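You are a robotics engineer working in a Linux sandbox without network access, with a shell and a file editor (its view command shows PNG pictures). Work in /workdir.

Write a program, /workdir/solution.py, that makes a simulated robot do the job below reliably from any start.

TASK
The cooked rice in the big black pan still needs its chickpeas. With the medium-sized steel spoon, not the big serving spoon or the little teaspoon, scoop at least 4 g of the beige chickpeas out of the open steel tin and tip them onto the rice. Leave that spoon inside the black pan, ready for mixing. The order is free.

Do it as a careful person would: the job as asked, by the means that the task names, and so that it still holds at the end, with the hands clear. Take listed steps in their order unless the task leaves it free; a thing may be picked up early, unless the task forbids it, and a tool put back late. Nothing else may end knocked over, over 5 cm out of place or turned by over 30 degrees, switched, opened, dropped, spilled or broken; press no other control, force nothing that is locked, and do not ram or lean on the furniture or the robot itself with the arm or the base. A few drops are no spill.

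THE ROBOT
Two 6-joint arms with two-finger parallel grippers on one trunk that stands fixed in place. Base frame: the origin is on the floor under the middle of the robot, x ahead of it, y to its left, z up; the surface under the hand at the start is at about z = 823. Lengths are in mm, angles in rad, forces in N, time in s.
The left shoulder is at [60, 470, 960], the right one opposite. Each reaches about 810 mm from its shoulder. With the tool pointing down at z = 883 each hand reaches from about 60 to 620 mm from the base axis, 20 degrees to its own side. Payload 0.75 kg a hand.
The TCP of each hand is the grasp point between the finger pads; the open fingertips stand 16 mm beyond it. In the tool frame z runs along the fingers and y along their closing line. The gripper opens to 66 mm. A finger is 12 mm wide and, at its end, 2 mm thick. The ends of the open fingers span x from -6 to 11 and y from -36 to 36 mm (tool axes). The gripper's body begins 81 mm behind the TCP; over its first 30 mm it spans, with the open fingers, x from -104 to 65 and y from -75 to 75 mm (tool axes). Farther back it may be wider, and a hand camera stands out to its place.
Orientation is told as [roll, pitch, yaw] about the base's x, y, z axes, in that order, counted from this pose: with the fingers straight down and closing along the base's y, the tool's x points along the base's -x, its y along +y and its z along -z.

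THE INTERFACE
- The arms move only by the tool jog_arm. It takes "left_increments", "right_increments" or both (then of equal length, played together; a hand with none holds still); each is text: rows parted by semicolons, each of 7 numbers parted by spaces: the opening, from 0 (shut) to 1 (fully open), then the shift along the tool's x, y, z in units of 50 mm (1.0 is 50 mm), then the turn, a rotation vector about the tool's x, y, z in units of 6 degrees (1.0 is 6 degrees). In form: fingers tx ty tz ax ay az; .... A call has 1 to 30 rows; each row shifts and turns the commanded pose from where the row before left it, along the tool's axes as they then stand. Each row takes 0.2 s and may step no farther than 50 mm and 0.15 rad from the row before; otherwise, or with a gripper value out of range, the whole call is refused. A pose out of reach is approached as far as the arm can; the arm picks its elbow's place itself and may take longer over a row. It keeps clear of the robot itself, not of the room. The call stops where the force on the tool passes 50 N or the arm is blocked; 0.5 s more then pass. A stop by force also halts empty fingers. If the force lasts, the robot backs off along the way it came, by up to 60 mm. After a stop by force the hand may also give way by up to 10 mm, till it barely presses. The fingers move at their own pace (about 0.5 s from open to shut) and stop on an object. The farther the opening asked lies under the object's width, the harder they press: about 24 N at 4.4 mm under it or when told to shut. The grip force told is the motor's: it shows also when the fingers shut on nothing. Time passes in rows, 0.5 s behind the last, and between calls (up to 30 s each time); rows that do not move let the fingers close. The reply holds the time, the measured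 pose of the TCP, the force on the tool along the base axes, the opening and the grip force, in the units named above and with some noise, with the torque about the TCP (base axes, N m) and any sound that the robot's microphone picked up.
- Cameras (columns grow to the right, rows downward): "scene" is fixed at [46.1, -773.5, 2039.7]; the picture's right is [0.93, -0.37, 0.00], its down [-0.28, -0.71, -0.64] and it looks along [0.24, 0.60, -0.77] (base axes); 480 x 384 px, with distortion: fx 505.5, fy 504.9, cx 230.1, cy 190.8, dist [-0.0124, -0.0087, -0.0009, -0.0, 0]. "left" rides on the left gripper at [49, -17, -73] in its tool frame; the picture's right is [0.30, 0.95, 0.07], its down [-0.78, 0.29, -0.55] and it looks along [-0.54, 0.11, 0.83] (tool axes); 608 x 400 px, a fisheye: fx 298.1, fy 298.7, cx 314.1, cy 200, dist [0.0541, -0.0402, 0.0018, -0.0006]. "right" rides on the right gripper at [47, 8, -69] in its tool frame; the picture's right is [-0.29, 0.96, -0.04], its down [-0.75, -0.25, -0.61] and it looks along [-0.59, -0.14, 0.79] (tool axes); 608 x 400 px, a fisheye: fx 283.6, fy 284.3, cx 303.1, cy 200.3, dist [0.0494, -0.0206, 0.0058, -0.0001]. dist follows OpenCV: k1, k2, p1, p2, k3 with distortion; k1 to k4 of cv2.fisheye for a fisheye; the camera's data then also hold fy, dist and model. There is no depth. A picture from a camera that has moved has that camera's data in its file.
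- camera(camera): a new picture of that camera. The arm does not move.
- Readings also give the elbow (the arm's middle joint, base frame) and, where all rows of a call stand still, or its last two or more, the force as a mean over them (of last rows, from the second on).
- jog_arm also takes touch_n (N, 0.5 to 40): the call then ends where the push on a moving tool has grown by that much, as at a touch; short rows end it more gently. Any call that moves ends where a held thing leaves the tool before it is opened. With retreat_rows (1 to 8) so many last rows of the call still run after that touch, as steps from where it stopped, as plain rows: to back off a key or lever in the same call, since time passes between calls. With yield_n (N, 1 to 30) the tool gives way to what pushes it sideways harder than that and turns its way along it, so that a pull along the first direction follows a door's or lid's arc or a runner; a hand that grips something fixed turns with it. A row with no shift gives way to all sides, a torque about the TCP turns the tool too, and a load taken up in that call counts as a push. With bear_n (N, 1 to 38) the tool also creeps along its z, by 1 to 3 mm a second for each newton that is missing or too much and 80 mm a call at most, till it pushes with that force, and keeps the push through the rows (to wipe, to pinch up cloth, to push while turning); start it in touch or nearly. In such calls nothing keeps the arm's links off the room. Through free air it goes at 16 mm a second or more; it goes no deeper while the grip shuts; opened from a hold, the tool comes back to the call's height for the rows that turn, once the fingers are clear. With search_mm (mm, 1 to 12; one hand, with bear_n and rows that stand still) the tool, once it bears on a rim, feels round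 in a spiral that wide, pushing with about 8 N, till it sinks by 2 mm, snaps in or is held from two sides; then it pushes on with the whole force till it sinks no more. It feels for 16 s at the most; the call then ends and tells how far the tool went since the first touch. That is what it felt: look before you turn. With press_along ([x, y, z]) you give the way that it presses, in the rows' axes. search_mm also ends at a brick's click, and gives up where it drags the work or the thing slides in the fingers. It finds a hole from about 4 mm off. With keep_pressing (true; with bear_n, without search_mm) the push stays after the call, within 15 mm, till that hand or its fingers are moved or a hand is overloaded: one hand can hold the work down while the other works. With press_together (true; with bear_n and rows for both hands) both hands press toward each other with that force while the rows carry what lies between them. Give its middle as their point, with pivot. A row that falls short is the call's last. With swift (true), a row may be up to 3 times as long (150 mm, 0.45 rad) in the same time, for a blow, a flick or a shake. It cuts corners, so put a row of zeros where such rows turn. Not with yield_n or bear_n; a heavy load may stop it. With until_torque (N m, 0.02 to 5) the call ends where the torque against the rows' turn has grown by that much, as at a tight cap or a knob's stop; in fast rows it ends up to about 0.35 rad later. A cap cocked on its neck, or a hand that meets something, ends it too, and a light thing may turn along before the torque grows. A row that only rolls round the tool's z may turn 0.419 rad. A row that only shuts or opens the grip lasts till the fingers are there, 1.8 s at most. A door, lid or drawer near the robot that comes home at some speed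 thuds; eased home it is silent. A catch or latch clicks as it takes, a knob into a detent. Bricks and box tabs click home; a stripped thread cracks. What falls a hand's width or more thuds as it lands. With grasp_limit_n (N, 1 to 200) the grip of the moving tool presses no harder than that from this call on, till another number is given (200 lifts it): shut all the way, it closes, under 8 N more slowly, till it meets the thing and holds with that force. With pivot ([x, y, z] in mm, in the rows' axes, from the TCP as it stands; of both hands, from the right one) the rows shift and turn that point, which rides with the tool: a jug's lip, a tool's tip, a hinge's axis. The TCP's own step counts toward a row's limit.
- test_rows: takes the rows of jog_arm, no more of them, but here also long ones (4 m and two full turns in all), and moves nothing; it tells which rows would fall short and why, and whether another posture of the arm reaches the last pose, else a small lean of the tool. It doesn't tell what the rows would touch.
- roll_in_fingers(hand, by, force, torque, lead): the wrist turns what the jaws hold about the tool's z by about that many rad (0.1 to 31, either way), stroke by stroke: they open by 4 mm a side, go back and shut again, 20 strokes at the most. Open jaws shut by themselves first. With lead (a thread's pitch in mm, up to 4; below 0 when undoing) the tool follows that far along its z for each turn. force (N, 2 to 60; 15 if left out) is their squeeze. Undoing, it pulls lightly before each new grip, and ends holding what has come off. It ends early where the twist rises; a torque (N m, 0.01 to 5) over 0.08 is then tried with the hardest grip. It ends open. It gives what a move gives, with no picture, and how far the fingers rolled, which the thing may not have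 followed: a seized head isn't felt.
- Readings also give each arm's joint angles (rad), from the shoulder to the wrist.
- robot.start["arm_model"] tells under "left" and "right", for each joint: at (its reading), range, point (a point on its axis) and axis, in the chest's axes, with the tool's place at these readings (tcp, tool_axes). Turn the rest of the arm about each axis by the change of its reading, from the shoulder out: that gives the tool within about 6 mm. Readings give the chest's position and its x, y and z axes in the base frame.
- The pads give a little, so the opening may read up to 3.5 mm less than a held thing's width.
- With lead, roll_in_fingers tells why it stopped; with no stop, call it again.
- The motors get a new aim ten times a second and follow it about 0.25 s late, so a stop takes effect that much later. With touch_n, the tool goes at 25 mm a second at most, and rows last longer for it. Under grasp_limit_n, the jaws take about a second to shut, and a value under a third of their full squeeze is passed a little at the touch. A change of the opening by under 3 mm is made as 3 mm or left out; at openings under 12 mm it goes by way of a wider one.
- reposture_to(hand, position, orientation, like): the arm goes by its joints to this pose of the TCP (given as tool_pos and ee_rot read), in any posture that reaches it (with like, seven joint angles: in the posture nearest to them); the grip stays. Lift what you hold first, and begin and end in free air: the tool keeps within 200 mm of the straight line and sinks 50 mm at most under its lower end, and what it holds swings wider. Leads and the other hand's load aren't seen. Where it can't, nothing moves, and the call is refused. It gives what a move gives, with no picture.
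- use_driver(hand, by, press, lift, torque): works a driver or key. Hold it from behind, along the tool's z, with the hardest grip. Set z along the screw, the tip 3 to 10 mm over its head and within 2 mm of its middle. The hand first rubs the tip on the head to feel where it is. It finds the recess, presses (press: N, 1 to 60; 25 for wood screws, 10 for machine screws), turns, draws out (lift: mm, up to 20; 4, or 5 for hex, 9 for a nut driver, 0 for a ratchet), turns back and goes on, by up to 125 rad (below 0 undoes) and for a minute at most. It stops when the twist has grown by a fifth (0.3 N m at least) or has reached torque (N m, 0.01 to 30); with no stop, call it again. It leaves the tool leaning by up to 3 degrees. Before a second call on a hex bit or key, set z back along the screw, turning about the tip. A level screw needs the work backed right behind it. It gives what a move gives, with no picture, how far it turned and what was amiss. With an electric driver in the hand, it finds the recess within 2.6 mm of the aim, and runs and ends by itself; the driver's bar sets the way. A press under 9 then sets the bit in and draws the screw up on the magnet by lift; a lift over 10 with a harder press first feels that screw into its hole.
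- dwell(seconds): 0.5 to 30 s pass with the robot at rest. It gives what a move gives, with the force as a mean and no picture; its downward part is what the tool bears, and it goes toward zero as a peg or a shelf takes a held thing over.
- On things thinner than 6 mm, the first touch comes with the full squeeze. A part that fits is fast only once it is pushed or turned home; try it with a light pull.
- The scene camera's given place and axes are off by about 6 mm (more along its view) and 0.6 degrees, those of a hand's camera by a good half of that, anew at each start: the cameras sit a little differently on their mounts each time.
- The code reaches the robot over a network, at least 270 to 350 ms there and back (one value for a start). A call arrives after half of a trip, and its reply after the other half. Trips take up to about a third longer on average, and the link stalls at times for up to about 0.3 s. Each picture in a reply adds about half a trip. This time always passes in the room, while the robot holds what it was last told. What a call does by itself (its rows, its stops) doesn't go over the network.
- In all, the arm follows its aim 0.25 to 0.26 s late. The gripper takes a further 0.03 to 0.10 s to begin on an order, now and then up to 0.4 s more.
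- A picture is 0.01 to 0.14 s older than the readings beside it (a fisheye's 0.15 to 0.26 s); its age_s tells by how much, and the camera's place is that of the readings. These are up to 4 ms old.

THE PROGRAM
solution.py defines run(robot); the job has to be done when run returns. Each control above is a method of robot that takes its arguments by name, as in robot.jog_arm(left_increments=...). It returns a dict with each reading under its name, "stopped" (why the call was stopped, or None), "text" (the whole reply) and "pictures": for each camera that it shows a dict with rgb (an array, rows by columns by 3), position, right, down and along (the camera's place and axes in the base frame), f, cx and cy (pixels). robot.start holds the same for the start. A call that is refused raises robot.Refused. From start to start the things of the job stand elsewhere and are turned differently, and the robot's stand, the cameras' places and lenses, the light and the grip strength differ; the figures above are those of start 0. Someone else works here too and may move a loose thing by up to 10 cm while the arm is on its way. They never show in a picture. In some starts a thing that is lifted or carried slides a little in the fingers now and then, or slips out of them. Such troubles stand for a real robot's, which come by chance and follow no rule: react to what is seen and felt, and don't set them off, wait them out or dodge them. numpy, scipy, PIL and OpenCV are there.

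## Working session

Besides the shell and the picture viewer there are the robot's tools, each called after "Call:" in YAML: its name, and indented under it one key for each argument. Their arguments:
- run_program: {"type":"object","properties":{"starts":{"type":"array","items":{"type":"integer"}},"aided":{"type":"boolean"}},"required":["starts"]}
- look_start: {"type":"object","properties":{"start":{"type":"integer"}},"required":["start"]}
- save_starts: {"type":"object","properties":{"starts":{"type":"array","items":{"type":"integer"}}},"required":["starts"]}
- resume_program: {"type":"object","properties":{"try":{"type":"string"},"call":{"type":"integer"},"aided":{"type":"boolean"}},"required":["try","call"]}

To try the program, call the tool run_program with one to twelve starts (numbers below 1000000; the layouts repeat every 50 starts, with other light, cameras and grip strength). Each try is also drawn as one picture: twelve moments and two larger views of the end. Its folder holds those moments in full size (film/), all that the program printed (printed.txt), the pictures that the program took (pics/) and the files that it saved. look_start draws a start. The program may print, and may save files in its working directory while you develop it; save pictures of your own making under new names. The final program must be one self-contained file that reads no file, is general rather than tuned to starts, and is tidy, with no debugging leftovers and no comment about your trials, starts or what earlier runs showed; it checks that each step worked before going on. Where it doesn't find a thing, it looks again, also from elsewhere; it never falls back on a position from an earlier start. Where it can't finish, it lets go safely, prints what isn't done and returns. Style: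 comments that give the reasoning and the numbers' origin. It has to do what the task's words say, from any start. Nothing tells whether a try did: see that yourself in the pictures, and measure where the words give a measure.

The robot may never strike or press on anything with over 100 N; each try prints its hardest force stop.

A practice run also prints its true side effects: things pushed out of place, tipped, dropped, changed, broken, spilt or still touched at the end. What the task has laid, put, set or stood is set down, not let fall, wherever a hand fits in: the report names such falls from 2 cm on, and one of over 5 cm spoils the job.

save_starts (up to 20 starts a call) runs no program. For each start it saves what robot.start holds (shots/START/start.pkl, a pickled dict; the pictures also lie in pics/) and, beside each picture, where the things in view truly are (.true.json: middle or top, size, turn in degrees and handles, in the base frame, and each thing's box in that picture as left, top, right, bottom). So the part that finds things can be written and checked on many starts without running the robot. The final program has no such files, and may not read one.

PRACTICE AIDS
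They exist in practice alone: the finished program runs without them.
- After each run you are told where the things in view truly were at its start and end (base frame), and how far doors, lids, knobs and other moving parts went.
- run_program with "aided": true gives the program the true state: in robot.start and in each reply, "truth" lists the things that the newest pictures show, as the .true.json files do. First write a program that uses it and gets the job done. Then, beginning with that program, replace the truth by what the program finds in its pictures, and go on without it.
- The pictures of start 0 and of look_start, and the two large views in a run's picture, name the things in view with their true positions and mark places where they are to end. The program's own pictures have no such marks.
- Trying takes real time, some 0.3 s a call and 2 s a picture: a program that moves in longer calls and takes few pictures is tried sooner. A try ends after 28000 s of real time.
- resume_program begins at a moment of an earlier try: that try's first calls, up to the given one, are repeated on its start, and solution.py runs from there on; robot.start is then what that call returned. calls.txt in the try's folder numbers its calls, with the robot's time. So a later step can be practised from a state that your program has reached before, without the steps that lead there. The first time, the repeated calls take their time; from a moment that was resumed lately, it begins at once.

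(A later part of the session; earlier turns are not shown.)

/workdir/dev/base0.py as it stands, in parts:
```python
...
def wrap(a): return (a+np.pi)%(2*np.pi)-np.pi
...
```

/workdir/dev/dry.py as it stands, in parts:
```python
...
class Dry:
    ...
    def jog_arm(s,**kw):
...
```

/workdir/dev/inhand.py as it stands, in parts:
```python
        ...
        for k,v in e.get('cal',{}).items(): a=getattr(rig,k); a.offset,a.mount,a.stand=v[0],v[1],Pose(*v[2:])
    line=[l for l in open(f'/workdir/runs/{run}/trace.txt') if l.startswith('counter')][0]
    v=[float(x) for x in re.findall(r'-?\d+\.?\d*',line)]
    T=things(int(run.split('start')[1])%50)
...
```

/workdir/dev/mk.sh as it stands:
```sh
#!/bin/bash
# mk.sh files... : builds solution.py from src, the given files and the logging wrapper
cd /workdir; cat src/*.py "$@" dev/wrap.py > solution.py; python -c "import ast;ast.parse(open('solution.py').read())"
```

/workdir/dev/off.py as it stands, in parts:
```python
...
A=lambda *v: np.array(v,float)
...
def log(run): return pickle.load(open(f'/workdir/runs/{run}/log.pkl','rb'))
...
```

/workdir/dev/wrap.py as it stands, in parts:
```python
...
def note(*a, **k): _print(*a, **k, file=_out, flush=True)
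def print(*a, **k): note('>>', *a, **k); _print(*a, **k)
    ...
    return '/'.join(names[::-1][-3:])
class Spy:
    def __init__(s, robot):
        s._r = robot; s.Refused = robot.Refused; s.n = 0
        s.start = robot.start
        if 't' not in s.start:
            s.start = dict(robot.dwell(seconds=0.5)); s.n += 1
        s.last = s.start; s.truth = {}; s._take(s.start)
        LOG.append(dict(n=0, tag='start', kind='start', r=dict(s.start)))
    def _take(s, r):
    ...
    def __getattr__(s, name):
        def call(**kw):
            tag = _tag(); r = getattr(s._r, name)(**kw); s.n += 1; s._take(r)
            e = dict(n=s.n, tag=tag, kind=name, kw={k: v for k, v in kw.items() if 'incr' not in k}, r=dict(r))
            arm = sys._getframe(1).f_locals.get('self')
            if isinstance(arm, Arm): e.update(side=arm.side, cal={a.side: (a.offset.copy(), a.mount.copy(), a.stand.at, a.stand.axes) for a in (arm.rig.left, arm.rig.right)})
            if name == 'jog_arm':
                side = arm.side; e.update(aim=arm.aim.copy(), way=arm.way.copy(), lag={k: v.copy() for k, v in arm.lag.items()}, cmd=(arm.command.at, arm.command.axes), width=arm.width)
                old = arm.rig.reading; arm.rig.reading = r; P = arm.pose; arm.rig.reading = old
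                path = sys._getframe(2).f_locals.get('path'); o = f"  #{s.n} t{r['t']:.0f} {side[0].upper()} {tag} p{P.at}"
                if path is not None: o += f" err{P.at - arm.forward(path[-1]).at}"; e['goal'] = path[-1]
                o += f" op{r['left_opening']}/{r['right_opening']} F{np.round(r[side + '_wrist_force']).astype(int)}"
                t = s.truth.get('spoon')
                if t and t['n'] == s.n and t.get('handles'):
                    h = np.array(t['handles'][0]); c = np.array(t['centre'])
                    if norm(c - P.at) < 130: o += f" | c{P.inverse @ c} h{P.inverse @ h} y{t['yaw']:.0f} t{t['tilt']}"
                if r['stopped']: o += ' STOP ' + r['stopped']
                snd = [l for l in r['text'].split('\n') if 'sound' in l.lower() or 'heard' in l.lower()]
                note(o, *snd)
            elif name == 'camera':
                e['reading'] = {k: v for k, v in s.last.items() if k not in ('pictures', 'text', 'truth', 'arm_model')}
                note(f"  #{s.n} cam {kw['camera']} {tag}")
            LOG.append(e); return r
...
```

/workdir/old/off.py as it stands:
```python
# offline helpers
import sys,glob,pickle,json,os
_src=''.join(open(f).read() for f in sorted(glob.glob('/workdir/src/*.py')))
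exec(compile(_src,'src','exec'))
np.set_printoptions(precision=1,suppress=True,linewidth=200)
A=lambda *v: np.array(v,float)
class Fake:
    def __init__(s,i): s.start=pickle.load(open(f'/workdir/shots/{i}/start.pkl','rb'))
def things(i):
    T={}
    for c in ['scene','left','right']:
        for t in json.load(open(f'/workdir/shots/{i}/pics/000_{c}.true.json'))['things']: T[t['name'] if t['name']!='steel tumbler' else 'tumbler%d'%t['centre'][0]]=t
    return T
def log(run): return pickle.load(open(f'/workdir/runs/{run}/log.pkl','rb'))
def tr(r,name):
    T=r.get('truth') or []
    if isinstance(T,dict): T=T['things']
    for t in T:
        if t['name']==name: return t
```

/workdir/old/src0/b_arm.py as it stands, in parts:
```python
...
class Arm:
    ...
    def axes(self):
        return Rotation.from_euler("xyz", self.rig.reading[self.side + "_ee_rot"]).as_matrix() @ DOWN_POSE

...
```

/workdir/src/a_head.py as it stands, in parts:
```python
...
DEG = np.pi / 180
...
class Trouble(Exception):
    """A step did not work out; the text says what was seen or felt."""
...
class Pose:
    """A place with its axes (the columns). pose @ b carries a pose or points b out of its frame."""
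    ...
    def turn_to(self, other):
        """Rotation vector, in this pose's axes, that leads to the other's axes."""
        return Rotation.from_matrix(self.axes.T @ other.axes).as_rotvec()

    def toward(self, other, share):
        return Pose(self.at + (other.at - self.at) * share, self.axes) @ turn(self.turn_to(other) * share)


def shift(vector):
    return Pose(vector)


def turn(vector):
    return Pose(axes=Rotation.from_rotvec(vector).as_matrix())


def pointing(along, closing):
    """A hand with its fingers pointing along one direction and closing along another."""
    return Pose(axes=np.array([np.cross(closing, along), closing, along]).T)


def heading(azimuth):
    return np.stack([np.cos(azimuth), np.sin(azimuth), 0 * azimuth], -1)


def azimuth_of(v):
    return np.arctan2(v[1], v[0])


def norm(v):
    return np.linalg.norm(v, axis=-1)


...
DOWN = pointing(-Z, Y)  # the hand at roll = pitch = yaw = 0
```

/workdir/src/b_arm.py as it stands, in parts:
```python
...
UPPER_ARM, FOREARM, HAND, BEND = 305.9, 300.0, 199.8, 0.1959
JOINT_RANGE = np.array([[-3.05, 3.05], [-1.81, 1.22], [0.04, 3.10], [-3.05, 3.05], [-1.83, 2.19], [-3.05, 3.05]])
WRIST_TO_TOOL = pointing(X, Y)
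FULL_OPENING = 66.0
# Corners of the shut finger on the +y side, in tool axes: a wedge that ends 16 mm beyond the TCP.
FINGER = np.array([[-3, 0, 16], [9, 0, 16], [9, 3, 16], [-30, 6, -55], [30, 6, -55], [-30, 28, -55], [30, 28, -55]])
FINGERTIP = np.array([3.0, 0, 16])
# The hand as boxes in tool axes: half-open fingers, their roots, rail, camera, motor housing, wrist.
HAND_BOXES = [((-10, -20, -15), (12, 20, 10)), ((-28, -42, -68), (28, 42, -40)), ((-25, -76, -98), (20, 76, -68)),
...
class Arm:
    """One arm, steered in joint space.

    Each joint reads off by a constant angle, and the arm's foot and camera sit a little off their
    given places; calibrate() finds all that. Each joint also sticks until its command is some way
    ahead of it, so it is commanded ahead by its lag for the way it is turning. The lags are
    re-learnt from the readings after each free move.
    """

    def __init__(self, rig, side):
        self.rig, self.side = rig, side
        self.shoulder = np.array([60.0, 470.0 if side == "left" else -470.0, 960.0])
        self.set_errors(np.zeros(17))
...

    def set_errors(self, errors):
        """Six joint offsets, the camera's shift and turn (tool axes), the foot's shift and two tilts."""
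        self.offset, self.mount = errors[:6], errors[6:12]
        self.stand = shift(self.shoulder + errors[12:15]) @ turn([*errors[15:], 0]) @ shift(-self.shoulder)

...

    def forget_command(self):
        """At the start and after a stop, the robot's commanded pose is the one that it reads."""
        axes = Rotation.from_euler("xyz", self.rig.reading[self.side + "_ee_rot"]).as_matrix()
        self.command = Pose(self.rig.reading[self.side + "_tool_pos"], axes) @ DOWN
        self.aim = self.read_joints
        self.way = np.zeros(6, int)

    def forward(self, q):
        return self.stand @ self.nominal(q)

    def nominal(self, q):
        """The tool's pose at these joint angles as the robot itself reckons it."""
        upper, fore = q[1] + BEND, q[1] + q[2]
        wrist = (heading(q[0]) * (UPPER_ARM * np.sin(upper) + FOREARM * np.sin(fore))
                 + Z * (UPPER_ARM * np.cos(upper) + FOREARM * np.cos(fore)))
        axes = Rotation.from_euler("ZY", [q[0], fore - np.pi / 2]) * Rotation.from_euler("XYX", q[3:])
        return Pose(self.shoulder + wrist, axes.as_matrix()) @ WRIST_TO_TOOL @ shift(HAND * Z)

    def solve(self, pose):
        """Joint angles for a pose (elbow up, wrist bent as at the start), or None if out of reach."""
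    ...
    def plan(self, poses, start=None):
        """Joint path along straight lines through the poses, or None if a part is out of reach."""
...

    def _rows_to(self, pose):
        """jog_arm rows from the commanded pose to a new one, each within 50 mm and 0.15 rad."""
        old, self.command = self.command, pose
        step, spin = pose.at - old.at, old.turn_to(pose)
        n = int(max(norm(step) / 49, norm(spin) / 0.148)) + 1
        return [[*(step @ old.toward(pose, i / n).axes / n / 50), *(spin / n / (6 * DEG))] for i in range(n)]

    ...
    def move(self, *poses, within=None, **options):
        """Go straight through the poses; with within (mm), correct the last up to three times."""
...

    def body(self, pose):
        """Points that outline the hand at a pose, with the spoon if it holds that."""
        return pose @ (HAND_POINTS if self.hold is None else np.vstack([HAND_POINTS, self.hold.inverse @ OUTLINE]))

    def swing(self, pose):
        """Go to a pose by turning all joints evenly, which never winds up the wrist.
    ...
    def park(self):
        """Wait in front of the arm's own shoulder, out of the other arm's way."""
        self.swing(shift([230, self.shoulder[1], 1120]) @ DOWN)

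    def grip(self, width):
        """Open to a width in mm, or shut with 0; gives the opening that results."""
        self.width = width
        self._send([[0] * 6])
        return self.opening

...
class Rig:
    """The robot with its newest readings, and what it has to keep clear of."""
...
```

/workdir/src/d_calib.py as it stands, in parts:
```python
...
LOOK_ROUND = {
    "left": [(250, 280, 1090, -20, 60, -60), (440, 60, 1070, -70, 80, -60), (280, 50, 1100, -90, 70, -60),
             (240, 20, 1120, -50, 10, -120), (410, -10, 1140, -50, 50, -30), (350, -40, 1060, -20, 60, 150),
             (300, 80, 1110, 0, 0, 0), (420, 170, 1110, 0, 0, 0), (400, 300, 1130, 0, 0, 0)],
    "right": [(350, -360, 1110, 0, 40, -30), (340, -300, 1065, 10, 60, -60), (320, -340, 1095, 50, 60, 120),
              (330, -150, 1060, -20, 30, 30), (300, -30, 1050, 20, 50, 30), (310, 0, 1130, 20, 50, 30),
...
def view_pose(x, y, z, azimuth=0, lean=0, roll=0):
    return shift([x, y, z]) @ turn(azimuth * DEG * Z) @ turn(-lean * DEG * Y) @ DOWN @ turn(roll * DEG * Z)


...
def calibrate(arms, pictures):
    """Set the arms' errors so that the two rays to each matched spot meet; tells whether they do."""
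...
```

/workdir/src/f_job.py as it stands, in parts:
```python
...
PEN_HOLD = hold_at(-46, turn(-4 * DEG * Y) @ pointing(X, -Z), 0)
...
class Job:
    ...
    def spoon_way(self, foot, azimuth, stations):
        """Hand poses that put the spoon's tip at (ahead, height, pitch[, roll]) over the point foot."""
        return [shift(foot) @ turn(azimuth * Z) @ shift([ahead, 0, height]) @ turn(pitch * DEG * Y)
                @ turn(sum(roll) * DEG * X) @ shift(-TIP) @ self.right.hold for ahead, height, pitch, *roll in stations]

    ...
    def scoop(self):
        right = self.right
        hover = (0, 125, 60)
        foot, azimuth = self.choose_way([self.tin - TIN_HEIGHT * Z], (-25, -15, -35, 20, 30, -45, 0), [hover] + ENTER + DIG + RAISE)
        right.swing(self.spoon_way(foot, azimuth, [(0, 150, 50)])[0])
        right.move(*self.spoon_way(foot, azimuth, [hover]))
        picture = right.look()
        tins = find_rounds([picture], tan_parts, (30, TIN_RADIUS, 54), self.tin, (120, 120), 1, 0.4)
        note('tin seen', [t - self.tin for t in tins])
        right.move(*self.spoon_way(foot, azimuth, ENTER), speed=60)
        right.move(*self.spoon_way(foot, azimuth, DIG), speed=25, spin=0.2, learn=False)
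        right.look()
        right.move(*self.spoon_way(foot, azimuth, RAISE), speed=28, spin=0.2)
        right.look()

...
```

```bash
cd /workdir && cat > dev/fr2.py <<'EOF'
# fit: reading - IK(rigid * command) = sag*load - way*(c + m*load)
exec(open('/workdir/dev/off.py').read())
def loads(a,q):
    P=a.nominal(q); w=P.at-HAND*P.z; h=heading(q[0]); up=UPPER_ARM*np.sin(q[1]+BEND); fo=FOREARM*np.sin(q[1]+q[2]); ha=100*P.z@h
    return (up*3.2+fo*1.7+ha*0.9)/1000,(fo*1.7+ha*0.9)/1000
def jac(a,q):
    P=a.nominal(q); J=[]
    for j in range(6):
        Q=a.nominal(q+1e-5*np.eye(6)[j]); J.append(np.r_[Q.at-P.at,P.axes@P.turn_to(Q)]/1e-5)
    return np.array(J).T
for run in sys.argv[1:]:
  L=log(run)
  for side in ('left','right'):
    rig=Rig(type('F',(),dict(start=L[0]['r']))); a=getattr(rig,side); old=a.read_joints; p0=a.command.at
    R=[];B=[];I=[]
    for e in L:
        if e['kind']=='jog_arm' and e['r']['stopped']: break
        if e['kind']!='jog_arm' or e['side']!=side: continue
        rig.reading=e['r']; q=a.read_joints; d=q-old; old=q
        Ji=np.linalg.inv(jac(a,e['aim'])); r=e['cmd'][0]-p0
        M=np.eye(6); M[:3,3:]=np.array([np.cross(v,r) for v in np.eye(3)]).T; G=Ji@M@np.diag([1,1,1,1e-3,1e-3,1e-3])*1000
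        l=loads(a,q)
        for j in range(6):
            if d[j]*e['way'][j]>0.06 and ('swing' in e['tag'] or 'let_go' in e['tag']):
                x=np.zeros(18); x[:6]=G[j]; x[6+j]=-e['way'][j]
                if j in(1,2): x[11+j]=l[j-1]; x[13+j]=-e['way'][j]*abs(l[j-1]); x[15+j]=1
                R.append(x);B.append(1000*(q-e['aim'])[j]);I.append(j)
    R,B,I=map(np.array,(R,B,I)); x=np.linalg.lstsq(np.vstack([R,0.1*np.eye(18)]),np.r_[B,np.zeros(18)],rcond=None)[0]; res=B-R@x
    print(run,side[0],'rot0',1000*A(*L[0]['r'][side+'_ee_rot']),'d',x[:3],'E',x[3:6],'fr',x[6:12],'sag',x[12:14],'m',x[14:16],'k',x[16:],'rms',A(*[res[I==j].std() for j in range(6)]))
EOF
OMP_NUM_THREADS=1 python dev/fr2.py 016_start{0,1,7,10,21,25} | sed 's/  */ /g'
```

```text
016_start0 l rot0 [7. 4. 0.] d [-1. 1.1 5.3] E [-12.3 -9.6 -1.1] fr [ 3.1 5.9 -0.6 8.5 4.9 5.7] sag [14.5 -5.2] m [14.1 13.2] k [9.7 8.4] rms [2.6 1.8 3.5 4.5 3.6 3.9]
016_start0 r rot0 [ 2. 10. 5.] d [-0.5 -0.3 2.6] E [-2.3 -9.1 -1.8] fr [ 4.4 9.4 16.3 4. 2.8 5. ] sag [20.5 52.5] m [ 12. -11.7] k [ 4.1 -23.4] rms [8.7 2.9 3.2 6.5 4. 3.4]
016_start1 l rot0 [-19. -12. 0.] d [-1.7 3.6 12.2] E [-20.9 -14.3 -1.1] fr [ 3.1 16.6 8.3 8.4 3. 4.7] sag [ 28.9 -15.4] m [ 2.1 -1.8] k [-1.8 13.6] rms [3. 2.5 3.2 6.8 3.8 6. ]
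016_start1 r rot0 [-12. 5. 2.] d [-1.4 -1.4 7.1] E [ 14.8 -10.2 -0.1] fr [ 1.8 12.4 -1.9 5.7 4. 4.7] sag [17.4 42.4] m [ 7.3 18.3] k [ 6.1 -16. ] rms [2.5 2.5 4.3 4.5 4. 4.3]
016_start7 l rot0 [ 7. 5. -2.] d [-0.9 0.7 6.1] E [-12.8 -9.6 -0.5] fr [ 2.8 17.1 3.7 5.2 4.6 4. ] sag [25.8 11.7] m [2.7 6.2] k [-6.6 2.1] rms [2.3 1.2 2.8 3.2 2.6 2.8]
016_start7 r rot0 [-8. 5. 2.] d [-1.3 -2.1 5.6] E [12.8 -6.1 0.1] fr [3.3 9.1 7.6 5.8 5.1 4. ] sag [16.1 23. ] m [11.1 1.9] k [ 6.1 -9.3] rms [2.8 2.7 3.8 3.1 3. 3. ]
016_start10 l rot0 [10. 5. -2.] d [-0.8 2.3 8.6] E [-17.7 -9.7 0.8] fr [ 3.6 10.6 -10.8 4.5 3.5 3.6] sag [18.2 49.5] m [ 8.5 34.1] k [ 6.4 -20.6] rms [2.5 3.2 5.1 3.3 2.7 3.9]
016_start10 r rot0 [-9. 6. 0.] d [-1. -2. 6.7] E [14.5 -9.3 -2.1] fr [ 4.9 13.3 -3. 5.7 4.2 5.5] sag [19.5 12.3] m [ 7. 18.7] k [ 5.9 -4. ] rms [2.4 1.9 3. 3.9 3.3 4.1]
016_start21 l rot0 [12. 7. -2.] d [-2.5 3.6 9.5] E [-18. -9.9 1.9] fr [ 2.6 6.9 -15.5 5.5 4.4 4.6] sag [ 16.1 -13.4] m [13.5 45.3] k [ 8.8 11. ] rms [3.2 3.5 3.9 3.4 3.1 4.1]
016_start21 r rot0 [-9. 7. 0.] d [-0.4 -0.8 6.6] E [ 13.9 -10.6 1.3] fr [ 0.9 10.2 5.1 4.5 4.1 4.7] sag [21.6 17. ] m [7.7 4.2] k [ 1.1 -2.3] rms [3.7 3.2 3.8 5.6 4. 5.7]
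016_start25 l rot0 [12. 7. 0.] d [-0.7 2.4 7.7] E [-17.2 -10.2 0.3] fr [ 3.4 13.6 19.5 5.4 3.8 2.9] sag [22.8 12.2] m [ 2.9 -21.3] k [-2.6 2.1] rms [3. 2.3 5.5 3.2 4.6 2.4]
016_start25 r rot0 [-12. 6. -2.] d [-0.4 -1.5 7.5] E [18. -9. 0.] fr [ 3.1 12.9 13.1 3.9 2.9 4.6] sag [18.8 67.7] m [ 5.6 -8.9] k [ 3.3 -28.4] rms [2.6 2.4 4.2 5.8 3. 5.1]
```

```bash
cd /workdir && cat > dev/x1.py <<'EOF'
def run(robot):
    rig=Rig(robot)
    for arm in (rig.left,rig.right):
        s=arm.side; r=rig.reading
        print(s,'before',r[s+'_tool_pos'],r[s+'_ee_rot'],r['t'])
        arm.forget_command()
        rig.reading=r=robot.reposture_to(hand=s,position=list(r[s+'_tool_pos']),orientation=list(r[s+'_ee_rot']),like=list(r[s+'_joint angles']))
        print(r['text'] if s=='left' else (r[s+'_tool_pos'],r[s+'_ee_rot'],r['t']))
    rig.right.park()
    rnd=np.random.default_rng(int(abs(r['left_tool_pos'][0])*10))
    for arm in (rig.left,rig.right):
        rig.left.park()
        for view in LOOK_ROUND[arm.side]:
            arm.swing(view_pose(*view))
            for k in range(2):
                goal=shift(rnd.uniform(-1,1,3)*[60,60,30])@view_pose(*view)@turn(rnd.normal(size=3)*0.08)
                if arm.plan([goal],arm.joints) is not None: arm.move(goal,speed=80)
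        sg=1 if arm.side=='left' else -1
        for v in [(480,-100*sg,1060,-60*sg,70,0),(520,-130*sg,1040,-60*sg,80,30),(470,-90*sg,1080,-70*sg,80,0),(470,90*sg,1030,0,0,0),(440,120*sg,1060,0,0,0)]:
            if arm.solve(view_pose(*v)) is not None: arm.swing(view_pose(*v))
EOF
dev/mk.sh dev/x1.py
```

```text
(no output)
```

Call:
run_program:
  starts: [21,1,10,4]

```text
start 21: the program ran to its end; ended at 190 s after 69 calls; force stops 0; side effects: none; picture: runs/017_start21/film.png
truly, at the start (base frame, mm): spoon middle [303.0, -296.0, 837.0], turned -11.0 degrees; chickpea tin middle [393.0, -191.0, 879.0], turned -97.0 degrees; black cooking pan middle [487.0, 95.0, 885.0], turned 88.0 degrees; steel tumbler middle [604.0, -178.0, 875.0], turned -66.0 degrees; steel tumbler middle [620.0, -301.0, 875.0], turned -130.0 degrees
truly, at the end (base frame, mm): spoon middle [303.0, -296.0, 837.0], turned -11.0 degrees; chickpea tin middle [393.0, -191.0, 879.0], turned -97.0 degrees; black cooking pan middle [487.0, 95.0, 885.0], turned 88.0 degrees; steel tumbler middle [604.0, -178.0, 875.0], turned -66.0 degrees; steel tumbler middle [620.0, -301.0, 875.0], turned -130.0 degrees; sponge middle [410.0, 579.0, 845.0]; lump of jaggery middle [735.0, -280.0, 845.0], turned -115.0 degrees; rice tin lid middle [825.0, -166.0, 924.0], turned -78.0 degrees; lump of jaggery middle [772.0, -270.0, 846.0], turned -127.0 degrees; lump of jaggery middle [745.0, -316.0, 846.0], turned -128.0 degrees; jaggery bowl middle [759.0, -293.0, 846.0], turned -141.0 degrees; teaspoon middle [595.0, -438.0, 834.0], turned -99.0 degrees; rice tin middle [825.0, -166.0, 879.0], turned -78.0 degrees; dish brush middle [414.0, 775.0, 848.0], turned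 -90.0 degrees; rice cooker heat dial middle [801.0, 65.0, 881.0], turned to 210.0 degrees (shut 210.0, open 0.0); lump of jaggery middle [782.0, -305.0, 845.0], turned -129.0 degrees
truly, parts that move: top left drawer unit drawer slides from 0 (shut) to 475 (open) mm: 0 at the start, 0 to 0 on the way, 0 at the end; rice cooker heat dial turns from 210 (shut) to 0 (open) degrees: 210 at the start, 210 to 210 on the way, 210 at the end
left before [286.4, 51.6, 1127.2] [0.012, 0.007, -0.002] 0.0
t: 0.9
left_tool_pos: [287.2, 49.7, 1120.1]
left_ee_rot: [0.024, 0.014, 0.0]
left_wrist_force: [4.1, -9.5, 9.8]
left_torque: [0.27, 0.08, 0.01]
left_opening: 66.0
left_finger_force: 0.1
left_joint angles: [1.075, 0.632, 0.0, 0.403, 0.002, 2.135, 1.073]
left_elbow: [167.2, 272.0, 1166.9]
right_tool_pos: [304.3, -181.0, 1127.9]
right_ee_rot: [-0.009, 0.007, 0.0]
right_wrist_force: [-0.6, -0.3, -2.2]
right_torque: [-0.04, -0.03, -0.01]
right_opening: 66.0
right_finger_force: 0.1
right_joint angles: [0.869, 0.103, 0.0, 1.215, 0.0, 1.836, 0.867]
right_elbow: [117.8, -401.2, 1252.2]
chest position: [-0.2, -0.0, 959.9]
chest axes: [[1.0, 0.0, 0.0], [0.0, 1.0, 0.0], [0.0, 0.0, 1.0]]
right before [304.3, -181.0, 1127.9] [-0.009, 0.007, 0.0] 0.9
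([304.7, -180.9, 1126.7], [-0.01, 0.007, 0.0], 1.9)

start 1: the program ran to its end; ended at 197 s after 69 calls; force stops 0; side effects: none; picture: runs/017_start1/film.png
truly, at the start (base frame, mm): spoon middle [291.0, -346.0, 829.0], turned 103.0 degrees; chickpea tin middle [404.0, -180.0, 871.0], turned 93.0 degrees; black cooking pan middle [442.0, 124.0, 877.0], turned -37.0 degrees; steel tumbler middle [523.0, -165.0, 867.0], turned -97.0 degrees; steel tumbler middle [516.0, -286.0, 867.0], turned -58.0 degrees
truly, at the end (base frame, mm): spoon middle [291.0, -346.0, 829.0], turned 103.0 degrees; chickpea tin middle [404.0, -180.0, 871.0], turned 93.0 degrees; black cooking pan middle [442.0, 124.0, 877.0], turned -37.0 degrees; steel tumbler middle [523.0, -165.0, 867.0], turned -97.0 degrees; steel tumbler middle [516.0, -286.0, 867.0], turned -58.0 degrees; sponge middle [300.0, 588.0, 837.0]; lump of jaggery middle [673.0, -254.0, 838.0], turned -46.0 degrees; lump of jaggery middle [677.0, -292.0, 838.0], turned -34.0 degrees; rice tin lid middle [779.0, -167.0, 916.0], turned -43.0 degrees; jaggery bowl middle [694.0, -270.0, 838.0], turned -61.0 degrees; lump of jaggery middle [710.0, -249.0, 837.0], turned -48.0 degrees; lemon middle [624.0, -386.0, 842.0], turned -71.0 degrees; lump of jaggery middle [714.0, -287.0, 838.0], turned -47.0 degrees; rice tin middle [779.0, -167.0, 871.0], turned -43.0 degrees; teaspoon middle [571.0, -420.0, 825.0], turned -89.0 degrees; dish brush middle [286.0, 783.0, 840.0], turned -85.0 degrees
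truly, parts that move: rice cooker heat dial turns from 210 (shut) to 0 (open) degrees: 210 at the start, 210 to 210 on the way, 210 at the end; blender speed dial turns from 0 (shut) to 120 (open) degrees: 0 at the start, 0 to 0 on the way, 0 at the end
left before [291.3, 37.4, 1118.2] [-0.019, -0.012, 0.0] 0.0
t: 0.9
left_tool_pos: [292.1, 36.5, 1114.8]
left_ee_rot: [-0.014, -0.011, 0.002]
left_wrist_force: [-2.1, 4.0, 0.4]
left_torque: [-0.24, -0.07, -0.04]
left_opening: 66.0
left_finger_force: 0.1
left_joint angles: [1.08, 0.658, 0.0, 0.375, -0.002, 2.091, 1.08]
left_elbow: [169.1, 267.0, 1161.1]
right_tool_pos: [258.1, -132.7, 1119.7]
right_ee_rot: [-0.012, 0.005, 0.002]
right_wrist_force: [0.5, -0.9, 1.2]
right_torque: [0.1, 0.08, 0.05]
right_opening: 66.0
right_finger_force: 0.0
right_joint angles: [1.04, 0.147, 0.0, 1.185, 0.0, 1.824, 1.038]
right_elbow: [111.9, -382.1, 1248.1]
chest position: [-0.0, -0.1, 959.9]
chest axes: [[1.0, 0.0, 0.0], [0.0, 1.0, 0.0], [0.0, 0.0, 1.0]]
right before [258.1, -132.7, 1119.7] [-0.012, 0.005, 0.002] 0.9
([258.2, -132.6, 1119.3], [-0.014, 0.007, 0.002], 2.0)

start 10: the program ran to its end; ended at 188 s after 68 calls; force stops 0; side effects: none; picture: runs/017_start10/film.png
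truly, at the start (base frame, mm): spoon middle [331.0, -268.0, 823.0], turned 17.0 degrees; chickpea tin middle [460.0, -95.0, 864.0], turned -39.0 degrees; black cooking pan middle [421.0, 196.0, 870.0], turned -94.0 degrees; steel tumbler middle [564.0, -176.0, 860.0], turned -70.0 degrees; steel tumbler middle [572.0, -72.0, 860.0], turned -94.0 degrees
truly, at the end (base frame, mm): spoon middle [331.0, -268.0, 823.0], turned 17.0 degrees; chickpea tin middle [460.0, -95.0, 864.0], turned -39.0 degrees; black cooking pan middle [421.0, 196.0, 870.0], turned -94.0 degrees; steel tumbler middle [564.0, -176.0, 860.0], turned -70.0 degrees; steel tumbler middle [572.0, -72.0, 860.0], turned -94.0 degrees; teaspoon middle [592.0, -351.0, 819.0], turned -91.0 degrees; sponge middle [361.0, 667.0, 830.0]; lump of jaggery middle [741.0, -246.0, 830.0], turned -103.0 degrees; lump of jaggery middle [775.0, -228.0, 830.0], turned -114.0 degrees; jaggery bowl middle [767.0, -253.0, 832.0], turned -129.0 degrees; lump of jaggery middle [759.0, -279.0, 831.0], turned -116.0 degrees; steel rice spoon middle [486.0, -458.0, 826.0], turned -115.0 degrees; lump of jaggery middle [793.0, -260.0, 830.0], turned -117.0 degrees
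truly, parts that move: top left drawer unit drawer slides from 0 (shut) to 475 (open) mm: 0 at the start, 0 to 0 on the way, 0 at the end; rice cooker heat dial turns from 210 (shut) to 0 (open) degrees: 210 at the start, 210 to 210 on the way, 210 at the end; large burner knob turns from 0 (shut) to 180 (open) degrees: 0 at the start, 0 to 0 on the way, 0 at the end
left before [273.6, 97.6, 1112.6] [0.01, 0.005, -0.002] 0.0
t: 0.9
left_tool_pos: [274.1, 97.2, 1110.8]
left_ee_rot: [0.014, 0.007, -0.002]
left_wrist_force: [-0.7, 1.1, 3.7]
left_torque: [-0.07, -0.05, -0.02]
left_opening: 65.9
left_finger_force: 0.0
left_joint angles: [1.051, 0.295, 0.0, 1.004, 0.0, 1.859, 1.047]
left_elbow: [132.1, 344.8, 1230.0]
right_tool_pos: [263.3, -121.6, 1112.7]
right_ee_rot: [-0.009, 0.006, 0.0]
right_wrist_force: [-2.9, -4.5, -4.0]
right_torque: [0.23, -0.11, -0.03]
right_opening: 65.9
right_finger_force: 0.0
right_joint angles: [1.042, 0.183, 0.0, 1.157, 0.0, 1.812, 1.042]
right_elbow: [116.9, -372.2, 1244.0]
chest position: [0.0, 0.0, 960.1]
chest axes: [[1.0, 0.0, 0.0], [0.0, 1.0, 0.0], [0.0, 0.0, 1.0]]
right before [263.3, -121.6, 1112.7] [-0.009, 0.006, 0.0] 0.9
([263.5, -121.5, 1112.2], [-0.01, 0.006, 0.0], 1.9)

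start 4: the program ran to its end; ended at 191 s after 67 calls; force stops 0; side effects: none; picture: runs/017_start4/film.png
truly, at the start (base frame, mm): spoon middle [328.0, -164.0, 821.0], turned 165.0 degrees; chickpea tin middle [348.0, 62.0, 862.0], turned 93.0 degrees; black cooking pan middle [421.0, 354.0, 869.0], turned -1.0 degrees; tea pan middle [333.0, -653.0, 862.0], turned -93.0 degrees; steel rice spoon middle [491.0, -369.0, 824.0], turned -80.0 degrees; large burner knob middle [616.0, -494.0, 858.0], turned to 0.0 degrees (shut 0.0, open 180.0)
truly, at the end (base frame, mm): spoon middle [328.0, -164.0, 821.0], turned 165.0 degrees; chickpea tin middle [348.0, 62.0, 862.0], turned 93.0 degrees; black cooking pan middle [421.0, 354.0, 869.0], turned -1.0 degrees; steel tumbler middle [561.0, -75.0, 858.0], turned -115.0 degrees; steel tumbler middle [576.0, 33.0, 858.0], turned -145.0 degrees; teaspoon middle [588.0, -231.0, 817.0], turned -93.0 degrees; lemon middle [670.0, -220.0, 833.0], turned -76.0 degrees; lump of jaggery middle [684.0, -54.0, 829.0], turned -82.0 degrees; steel rice spoon middle [491.0, -369.0, 824.0], turned -80.0 degrees; lump of jaggery middle [713.0, -79.0, 831.0], turned -95.0 degrees; jaggery bowl middle [711.0, -52.0, 830.0], turned -108.0 degrees; lump of jaggery middle [710.0, -25.0, 829.0], turned -94.0 degrees; lump of jaggery middle [738.0, -49.0, 828.0], turned -96.0 degrees
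truly, parts that move: large burner knob turns from 0 (shut) to 180 (open) degrees: 0 at the start, 0 to 0 on the way, 0 at the end; rice cooker heat dial turns from 210 (shut) to 0 (open) degrees: 210 at the start, 210 to 210 on the way, 210 at the end; small burner knob turns from 0 (shut) to 180 (open) degrees: 0 at the start, 0 to 0 on the way, 0 at the end
left before [310.7, 281.0, 1171.5] [0.009, 0.011, 0.0] 0.0
t: 0.9
left_tool_pos: [310.7, 281.0, 1171.3]
left_ee_rot: [0.009, 0.011, 0.0]
left_wrist_force: [0.4, -0.7, 4.6]
left_torque: [0.04, -0.04, 0.01]
left_opening: 66.0
left_finger_force: 0.1
left_joint angles: [0.646, -0.075, 0.0, 1.279, 0.0, 1.951, 0.646]
left_elbow: [88.9, 448.0, 1263.9]
right_tool_pos: [300.5, -470.1, 1157.4]
right_ee_rot: [0.002, 0.007, -0.003]
right_wrist_force: [-2.1, -0.3, -1.6]
right_torque: [0.09, -0.32, 0.07]
right_opening: 66.0
right_finger_force: 0.0
right_joint angles: [0.0, -0.337, 0.0, 1.587, 0.002, 1.899, 0.003]
right_elbow: [16.9, -470.1, 1262.9]
chest position: [0.1, 0.1, 960.1]
chest axes: [[1.0, 0.0, 0.0], [0.0, 1.0, 0.0], [0.0, 0.0, 1.0]]
right before [300.5, -470.1, 1157.4] [0.002, 0.007, -0.003] 0.9
([300.5, -470.1, 1157.4], [0.002, 0.007, -0.003], 2.0)
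```

```bash
cd /workdir && OMP_NUM_THREADS=1 python dev/fr2.py 017_start{21,1,10,4} | sed 's/  */ /g'; cat > dev/fr3.py <<'EOF'
# global fit of reading - aim, per joint
exec(open('/workdir/dev/off.py').read())
def feats(a,q):
    """gravity torque terms per joint: d(height)/dq of the elbow, wrist, hand middle, motor housing"""
    def hs(q):
        P=a.nominal(q); return A(UPPER_ARM*np.cos(q[1]+BEND),(P.at-HAND*P.z)[2],100*P.z[2],-100*P.x[2])/1000
    return np.array([(hs(q)-hs(q+1e-5*e))/1e-5 for e in np.eye(6)])
D=[]
for k,run in enumerate(sys.argv[1:]):
  L=log(run)
  for side in ('left','right'):
    rig=Rig(type('F',(),dict(start=L[0]['r']))); a=getattr(rig,side); old=a.read_joints
    for e in L:
        if e['kind']=='jog_arm' and e['r']['stopped']: break
        if e['kind']!='jog_arm' or e['side']!=side: continue
        rig.reading=e['r']; q=a.read_joints; d=q-old; old=q
        D.append((2*k+(side=='right'),q,d,e['way'],1000*(q-e['aim']),feats(a,q),'swing' in e['tag']))
K,Q,d,W,B,F,S=map(np.array,zip(*D))
for j in range(6):
    m=d[:,j]*W[:,j]>0.02; f=F[m,j]; w=W[m,j]; load=f@A(1.5,1.7,0.9,0.15)
    for name,R in (('simple',np.c_[-w,0*w+1]),('load',np.c_[-w,0*w+1,load,-w*abs(load)]),('all',np.c_[-w,0*w+1,-w*abs(load),f,-w*S[m]])):
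        x=np.linalg.lstsq(R,B[m,j],rcond=1e-6)[0]; res=B[m,j]-R@x
        print(j+1,name,m.sum(),x,'rms %.1f'%res.std(), *(['mean',A(*[res[K[m]==k].mean() for k in np.unique(K)]),'fr',A(*[(-w*res)[K[m]==k].mean() for k in np.unique(K)])] if name=='load' else []))
EOF
OMP_NUM_THREADS=1 python dev/fr3.py 017_start{21,1,10,4} | sed 's/  */ /g'
```

```text
017_start21 l rot0 [12. 7. -2.] d [ 0.3 0.1 -1.4] E [3.5 2.4 1.1] fr [ 3.1 10.4 10.9 4.8 3.5 4. ] sag [ 18.7 -13.2] m [11.3 -7.1] k [ 5.7 10.9] rms [1.5 1.2 2.5 3.7 3.8 4.2]
017_start21 r rot0 [-9. 7. 0.] d [0.3 0.9 0.6] E [-0. 1.9 0.8] fr [ 3.1 9. 15.1 5.7 8.4 2.8] sag [ 23.3 -64.7] m [ 7.9 -16.3] k [-1.7 42.8] rms [2.3 2.7 4.8 4.4 5.3 3.4]
017_start1 l rot0 [-19. -12. 0.] d [-0.8 -0.2 -1. ] E [ 2.2 0.9 -2.9] fr [ 2.9 11.6 20.2 5.9 4.6 4.2] sag [19.7 15.6] m [ 6.1 -20.6] k [ 2.5 -3.2] rms [2.2 2.2 4.6 4.6 3.4 2.9]
017_start1 r rot0 [-12. 5. 2.] d [ 0.1 0. -0.4] E [-2.2 1.1 0.5] fr [ 2.8 8.9 24.4 4.3 5.6 4. ] sag [ 17.7 -16.1] m [ 11.1 -30.4] k [ 4.5 15.8] rms [2.7 2.7 3.4 3. 3.8 4. ]
017_start10 l rot0 [10. 5. -2.] d [-0.4 -0.8 1.2] E [-1.6 -4.6 -2.3] fr [ 2.5 10.7 36.8 6.7 7.6 4.1] sag [ 17.4 -25.8] m [ 8.9 -51.5] k [ 5.2 24. ] rms [2. 3.2 4. 5.2 4.2 4.2]
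017_start10 r rot0 [-9. 6. 0.] d [0.2 0.2 2.4] E [-0.2 -2.2 -0.4] fr [ 3.6 11. 33. 6.7 8.4 4.6] sag [ 11.6 -31.6] m [ 8.8 -43.4] k [ 8.1 30.8] rms [1.9 2.4 3.8 3.9 5.4 3.5]
017_start4 l rot0 [ 9. 11. 0.] d [-0.3 -0.4 0.5] E [ 1. 1.1 -1.7] fr [3.1 9.8 0.6 3.6 4.6 4.5] sag [ 24.1 -15.8] m [8.3 8.4] k [-0.6 13.5] rms [2.3 1.7 2.4 3.8 4.5 4.4]
017_start4 r rot0 [ 2. 7. -5.] d [-0.2 -0.2 -0.1] E [-0.3 2.3 -0. ] fr [3.9 9. 9. 7. 6.5 5. ] sag [ 9.9 -33. ] m [6.7 1.9] k [ 6.2 26.6] rms [1.5 2. 3.3 5. 3.6 4.6]
1 simple 248 [ 3.5 -0.3] rms 3.0
1 load 248 [ 3.5 -0.3 -0. 0. ] rms 3.0 mean [ 0.9 0.9 -0.9 0.5 -1.6 0.1 -1. 0.7] fr [ 0.5 0. 0.4 -0.8 -0.2 -0.1 0.1 0.1]
1 all 248 [ 3.4 -0.3 0. 0. 0. 0. 0. 0.2] rms 3.0
2 simple 245 [13.9 17.3] rms 9.3
2 load 245 [ 9.4 3.6 19.9 9.7] rms 3.5 mean [ 1.8 1.3 0.2 -0.3 0.3 -0.4 -0.1 -2.9] fr [ 1.7 -2. -0.6 0.5 0.1 1.5 -1.5 0. ]
2 all 245 [ 9.5 11.1 9.6 57.6 5.9 26.9 8.6 0. ] rms 3.5
3 simple 255 [8.1 5.6] rms 5.6
3 load 255 [6.5 2.5 6. 3. ] rms 5.5 mean [-0.7 -3.6 2. 0.8 0.7 -0.3 -1.7 2.7] fr [ 0. -1.1 1.4 -0.3 -0.9 1.3 -0.9 0.5]
3 all 255 [ 6.4 -6.1 3.9 0. 42.8 -2.8 -11.4 -0.8] rms 5.5
4 simple 236 [5.3 0.9] rms 6.0
4 load 236 [ 4.1 -0. 106.7 -5.4] rms 4.7 mean [ 1.1 0. 1. -0.8 1.8 -1.7 0.4 -0.9] fr [-0.1 -0.1 -0.5 -1. 1.1 -0.2 -0.4 1.1]
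4 all 236 [ 3.5 -0. -1.1 0. 0. 101.5 -4.5 1.3] rms 4.5
5 simple 243 [4.9 0.9] rms 5.0
5 load 243 [ 3.7 -0.5 70.6 36.7] rms 4.5 mean [ 0.2 0.4 -3.1 1. -0.8 2.4 0.3 -0.6] fr [-0.8 0.3 0. -0.9 -0. 1.2 -0.6 0.4]
5 all 243 [ 3.8 -0.7 38.1 0. -0. 59.7 19.3 -0.3] rms 4.5
6 simple 250 [ 4.5 -0.4] rms 5.2
6 load 250 [ 4.6 -0.3 116.8 -25.1] rms 5.2 mean [ 0.9 -0.5 1.9 -0.9 0.9 -0. -0.7 -1.3] fr [ 0.9 -0. -0. -1.2 0.2 -0.2 0.4 0.2]
6 all 250 [ 4.2 -0.3 -4.7 -0. -0. 0. 17.7 0.8] rms 5.1
```

```bash
cd /workdir && cat >> dev/fr3.py <<'EOF'
if os.environ.get('PER'):
  for j in range(6):
    m=d[:,j]*W[:,j]>0.02; f=F[m,j]; w=W[m,j]; load=f@A(1.5,1.7,0.9,0.15); R=np.c_[-w,0*w+1,load,-w*abs(load)]
    res=B[m,j]-R@np.linalg.lstsq(R,B[m,j],rcond=1e-6)[0]; q=Q[m,j]; k=K[m]
    fs=np.arange(1,400,0.25); p=np.array([sum(abs((res[k==i]*np.exp(1j*f*q[k==i])).sum())**2/(k==i).sum() for i in np.unique(k))/(res**2).sum()*2 for f in fs])
    p2=np.array([sum(abs(((w*res)[k==i]*np.exp(1j*f*q[k==i])).sum())**2/(k==i).sum() for i in np.unique(k))/(res**2).sum()*2 for f in fs])
    print(j+1,'per',fs[p.argmax()],round(p.max(),2),'fr-per',fs[p2.argmax()],round(p2.max(),2),'med',round(np.median(p),2),'autocorr',round(np.corrcoef(res[1:],res[:-1])[0,1],2))
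  E=[]
  for e in L:
    if e['kind']=='jog_arm':
        rig.reading=e['r']; a=getattr(rig,e['side']); E.append(a.nominal(a.read_joints).at-e['r'][e['side']+'_tool_pos'])
  print(np.mean(E,0),np.std(E,0))
EOF
PER=1 OMP_NUM_THREADS=1 python dev/fr3.py 017_start{21,1,10,4} | tail -7
```

```text
1 per 136.25 0.21 fr-per 139.0 0.16 med 0.06 autocorr 0.36
2 per 1.5 0.29 fr-per 1.0 0.2 med 0.07 autocorr 0.22
3 per 1.25 0.25 fr-per 148.5 0.14 med 0.06 autocorr 0.18
4 per 221.0 0.17 fr-per 351.5 0.19 med 0.06 autocorr 0.16
5 per 6.75 0.2 fr-per 43.75 0.21 med 0.06 autocorr 0.18
6 per 174.75 0.15 fr-per 29.25 0.16 med 0.06 autocorr 0.18
[-0. -0. -0.] [0.3 0.3 0.4]
```

```bash
cd /workdir && cat >> dev/fr3.py <<'EOF'
print('--- by the lever of the TCP')
np.set_printoptions(precision=1)
for j in range(6):
    m=d[:,j]*W[:,j]>0.02; f=F[m,j]; w=W[m,j]
    for nm,c in (('tcp',A(0,1,2,0)),('tcp+elbow',A(1,1,2,0)),('hand+elbow',A(1,1,1,0)),('hand+2elbow',A(2,1,1,0))):
        load=f@c; R=np.c_[-w,-w*abs(load),0*w+1,load]; x=np.linalg.lstsq(R,B[m,j],rcond=1e-3)[0]
        if j==1 or nm=='tcp': print(j+1,nm,x,'rms %.1f'%(B[m,j]-R@x).std())
EOF
OMP_NUM_THREADS=1 python dev/fr3.py 017_start{21,1,10,4} | tail -10
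```

```text
--- by the lever of the TCP
1 tcp [ 3.5  0.  -0.3 -0. ] rms 3.0
2 tcp [ 5.6 25.  -3.8 51.9] rms 4.8
2 tcp+elbow [ 9.5 14.4  3.4 30.5] rms 3.8
2 hand+elbow [ 9.7 15.2  3.9 31.6] rms 3.5
2 hand+2elbow [10.5 11.2  6.7 22. ] rms 3.6
3 tcp [7.8 0.7 4.8 2.4] rms 5.5
4 tcp [ 3.9  1.1 -0.1 51.6] rms 4.5
5 tcp [ 4.  14.   0.  29.9] rms 4.6
6 tcp [ 4.5  0.  -0.4 -0. ] rms 5.2
```

```bash
cd /workdir && python - <<'EOF'
s=open('src/b_arm.py').read()
s=s.replace('''WRIST_TO_TOOL = pointing(X, Y)
''','''WRIST_TO_TOOL = pointing(X, Y)
# By how much each joint sags from its command, and trails it from friction: a constant part (rad)
# and a part for each mm of lever that the arm's weight has on it. Both are fitted to the readings.
SAG = np.array([[0, 3.4, 5.6, 0, 0, 0], [0, 0.0305, 0, 0.052, 0.030, 0]]) / 1000
FRICTION = np.array([[3.5, 9.5, 8, 4, 4, 4.5], [0, 0.0144, 0, 0, 0.014, 0]]) / 1000
''')
a=s.index('    given places; calibrate()'); b=s.index('    def set_errors')
s=s[:a]+'''    given places; calibrate() finds all that. Each joint also sags, and sticks until its command is
    some way ahead of it, so it is commanded ahead by that much for the way it is turning.
    """

    def __init__(self, rig, side):
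        self.rig, self.side = rig, side
        self.shoulder = np.array([60.0, 470.0 if side == "left" else -470.0, 960.0])
        self.set_errors(np.zeros(17))
        self.width = self.opening
        self.hold = None  # the tool's pose in the spoon's frame, while this hand has the spoon
        self.aim = None  # the joint angles of the robot's commanded pose, while that is known
        self.way = np.zeros(6)  # how each joint turned last: 1 up, -1 down

'''+s[b:]
a=s.index('    def forget_command'); b=s.index('    def forward')
s=s[:a]+s[b:]
a=s.index('    def _rows_to'); b=s.index('    def body')
s=s[:a]+'''    def _sag_and_friction(self, q):
        levers = -optimize.approx_fprime(q, lambda q: UPPER_ARM * np.cos(q[1] + BEND) + self.nominal(q).at[2], 1e-5)
        return SAG[0] + SAG[1] * levers, FRICTION[0] + FRICTION[1] * abs(levers)

    def _anchor(self):
        """Rows count from the commanded pose, which no reading tells; so set it, to where the arm is."""
        self.aim, self.way = self.read_joints, np.zeros(6)
        aim = self.aim - self._sag_and_friction(self.joints)[0]
        pose = self.nominal(aim)
        try:
            self.rig.reading = self.rig.robot.reposture_to(
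                hand=self.side, position=pose.at.tolist(), like=list(self.rig.reading[self.side + "_joint angles"]),
                orientation=Rotation.from_matrix((pose @ DOWN.inverse).axes).as_euler("xyz").tolist())
            self.aim = aim
        except self.rig.robot.Refused:
            pass  # the readings are within about a centimetre of the command

    def _send(self, aims):
        """Command these joint angles in turn, by jog_arm rows within its 50 mm and 0.15 rad."""
        poses, rows = [self.nominal(q) for q in (self.aim, *aims)], []
        for a, b in zip(poses, poses[1:]):
            step, spin = b.at - a.at, a.turn_to(b)
            n = int(max(norm(step) / 49, norm(spin) / 0.148)) + 1
            rows += [(min(self.width / FULL_OPENING, 1), *(step @ a.toward(b, i / n).axes / n / 50),
                      *(spin / n / (6 * DEG))) for i in range(n)]
        self.aim = aims[-1]
        for i in range(0, len(rows), 30):
            text = ";".join(" ".join(f"{value:.6f}" for value in row) for row in rows[i:i + 30])
            reply = self.rig.reading = self.rig.robot.jog_arm(**{self.side + "_increments": text})
            if reply["stopped"] or "out of reach" in reply["text"]:
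                self.rig.left.aim = self.rig.right.aim = None
                raise Trouble(f"the {self.side} arm stopped: {reply['stopped'] or 'out of reach'}")

    def _play(self, path):
        """One row for each joint vector of the path, commanded ahead of sag and friction."""
        if self.aim is None:
            self._anchor()
        reached, aims = self.joints, []
        for q in path:
            # A joint is not reversed for less than 3 mrad (1.5 mm at the tool).
            going = ((q - reached) * self.way > 0) | (abs(q - reached) > 0.003)
            self.way, reached = np.where(going, np.sign(q - reached), self.way), np.where(going, q, reached)
            sag, friction = self._sag_and_friction(q)
            aims.append(reached - self.offset - sag + self.way * friction)
        self._send(aims)

    def follow(self, path, speed=150.0, spin=0.6):
        """Run a joint path at about speed (mm/s) and spin (rad/s), easing in and out of each call."""
        poses = [self.forward(q) for q in path]
        rows = np.cumsum([0] + [max(norm(b.at - a.at) / speed, norm(a.turn_to(b)) / spin) / 0.2 + 1e-6
                                for a, b in zip(poses, poses[1:])])
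        calls = int(rows[-1] / 25) + 1
        n = int(rows[-1] / calls) + 4
        pace = np.minimum(np.minimum(np.arange(n), np.arange(n)[::-1]) + 0.5, 3)
        for call in range(calls):
            at = (call + np.cumsum(pace) / pace.sum()) * rows[-1] / calls
            self._play(np.array([np.interp(at, rows, column) for column in path.T]).T)

    def move(self, *poses, within=np.inf, **pace):
        """Go straight through the poses; correct the last up to four times till it is within so many mm."""
        path = self.plan(poses, self.joints)
        if path is None:
            raise Trouble(f"a move of the {self.side} arm is out of reach")
        self.follow(path, **pace)
        for _ in range(4):
            if norm(self.pose.at - poses[-1].at) <= within:
                break
            # A joint that reverses has to cross its friction first; nine tenths keeps it from overshooting.
            short = path[-1] - self.joints
            way = np.where(abs(short) > 0.0025, np.sign(short), self.way)
            step = short * (short * way > 0) + 0.9 * (way - self.way) * self._sag_and_friction(path[-1])[1]
            self.way = way
            self._send([self.aim + step] * 2)

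'''+s[b:]
s=s.replace('''        self.width = width
        self._send([[0] * 6])
''','''        if self.aim is None:
            self._anchor()
        self.width = width
        self._send([self.aim])
''')
open('src/b_arm.py','w').write(s)
s=open('src/f_job.py').read().replace(', learn=False','')
open('src/f_job.py','w').write(s)
s=open('dev/wrap.py').read()
s=s.replace("e.update(aim=arm.aim.copy(), way=arm.way.copy(), lag={k: v.copy() for k, v in arm.lag.items()}, cmd=(arm.command.at, arm.command.axes), width=arm.width)",
 "e.update(aim=arm.aim.copy(), way=arm.way.astype(int), width=arm.width, state=_state())")
s=s.replace("class Spy:","""JOB = []
_init = Job.__init__
def _init2(s, robot): JOB.append(s); _init(s, robot)
Job.__init__ = _init2
def _plain(v):
    if isinstance(v, Pose): return ('Pose', v.at.tolist(), v.axes.tolist())
    if isinstance(v, np.ndarray): return ('array', v.tolist()) if v.size < 200 else ('big', v.shape, __import__('base64').b64encode(__import__('zlib').compress(np.round(v * 100).astype(np.int16).tobytes())))
    if isinstance(v, (list, tuple)): return [_plain(x) for x in v]
    if isinstance(v, np.generic): return v.item()
    return v if isinstance(v, (int, float, str, bool)) else None
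def _rich(v):
    if isinstance(v, tuple): return Pose(v[1], np.array(v[2])) if v[0] == 'Pose' else np.array(v[1]) if v[0] == 'array' else np.frombuffer(__import__('zlib').decompress(__import__('base64').b64decode(v[2])), np.int16).reshape(v[1]) / 100
    return [_rich(x) for x in v] if isinstance(v, list) else v
def _parts(j): return dict(job=j, rig=j.rig, left=j.left, right=j.right)
def _state():
    if JOB: return {n: {k: _plain(v) for k, v in vars(o).items() if k not in ('rig', 'left', 'right', 'robot', 'reading', 'aim')} for n, o in _parts(JOB[0]).items()}
def restore(robot, state):
    j = Job(robot)
    for n, o in _parts(j).items(): vars(o).update({k: _rich(v) for k, v in state[n].items()})
    return j
class Spy:""")
open('dev/wrap.py','w').write(s)
EOF
cat > dev/st.py <<'EOF'
# st.py run call : the job's state after that call, as a literal
exec(open('/workdir/dev/off.py').read())
import re
run,n=sys.argv[1],int(sys.argv[2]); L=log(run); e=[e for e in L if e['n']<=n and e['kind']=='jog_arm'][-1]
if 'state' in e: S=e['state']
else:
    line=[l for l in open(f'/workdir/runs/{run}/trace.txt') if l.startswith('counter')][0]; v=[float(x) for x in re.findall(r'-?\d+\.?\d*',line)]
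    S=dict(job=dict(counter=v[0],tin=('array',v[1:4]),rice=('array',v[4:7]),pan=('array',v[4:6]+[v[0]+89])),rig=dict(obstacles=[[('array',v[1:4]),42]]))
    for s,c in e['cal'].items(): S[s]=dict(offset=('array',c[0].tolist()),mount=('array',c[1].tolist()),stand=('Pose',c[2].tolist(),c[3].tolist()))
print('STATE =',repr(S))
EOF
cat > dev/x2.py <<'EOF'
def run(robot):
    j=restore(robot,STATE); r=j.right; r.hold=PEN_HOLD; r.width=0
    note('counter', j.counter, 'tin', j.tin, 'rice', j.rice)
    foot=j.rice-45*heading(azimuth_of(j.rice-r.shoulder)); az=azimuth_of(foot-r.shoulder)-20*DEG
    tin=j.tin-100*Z; az0=azimuth_of(tin-r.shoulder)-25*DEG
    def still():
        for _ in range(2): r._send([r.aim]*25)
    def at(*s): return j.spoon_way(foot,az,[s])[0]
    def level(): r.swing(at(0,130,10)); still()
    def rollp(): r.move(at(0,110,25,60),spin=0.3); still()
    def rollm(): r.move(at(0,130,25,-50),spin=0.3); still()
    def steep(): r.move(*j.spoon_way(tin,az0,[(0,150,50)]),speed=80,spin=0.3); r.move(*j.spoon_way(tin,az0,[(0,125,70)])); still()
    def slow():
        for _ in range(3): r.move(*j.spoon_way(tin,az0,[(0,190,-8)]),speed=60,spin=0.25); r.move(at(0,150,-8),speed=60,spin=0.25)
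    def fast():
        for _ in range(3): r.swing(*j.spoon_way(tin,az0,[(0,150,50)])); r.swing(at(0,130,25))
    for f in (steep,level,rollm,level,rollp,level,slow,fast): f()
EOF
python dev/st.py 016_start10 78 > /tmp/st.py; dev/mk.sh /tmp/st.py dev/x2.py; sed -n 76,82p runs/016_start10/calls.txt | cut -c1-100
```

```text
76 172.9 s jog_arm
77 178.7 s jog_arm
78 183.6 s jog_arm
79 185.4 s jog_arm
80 185.7 s camera
81 189.1 s jog_arm
82 193.5 s jog_arm
```

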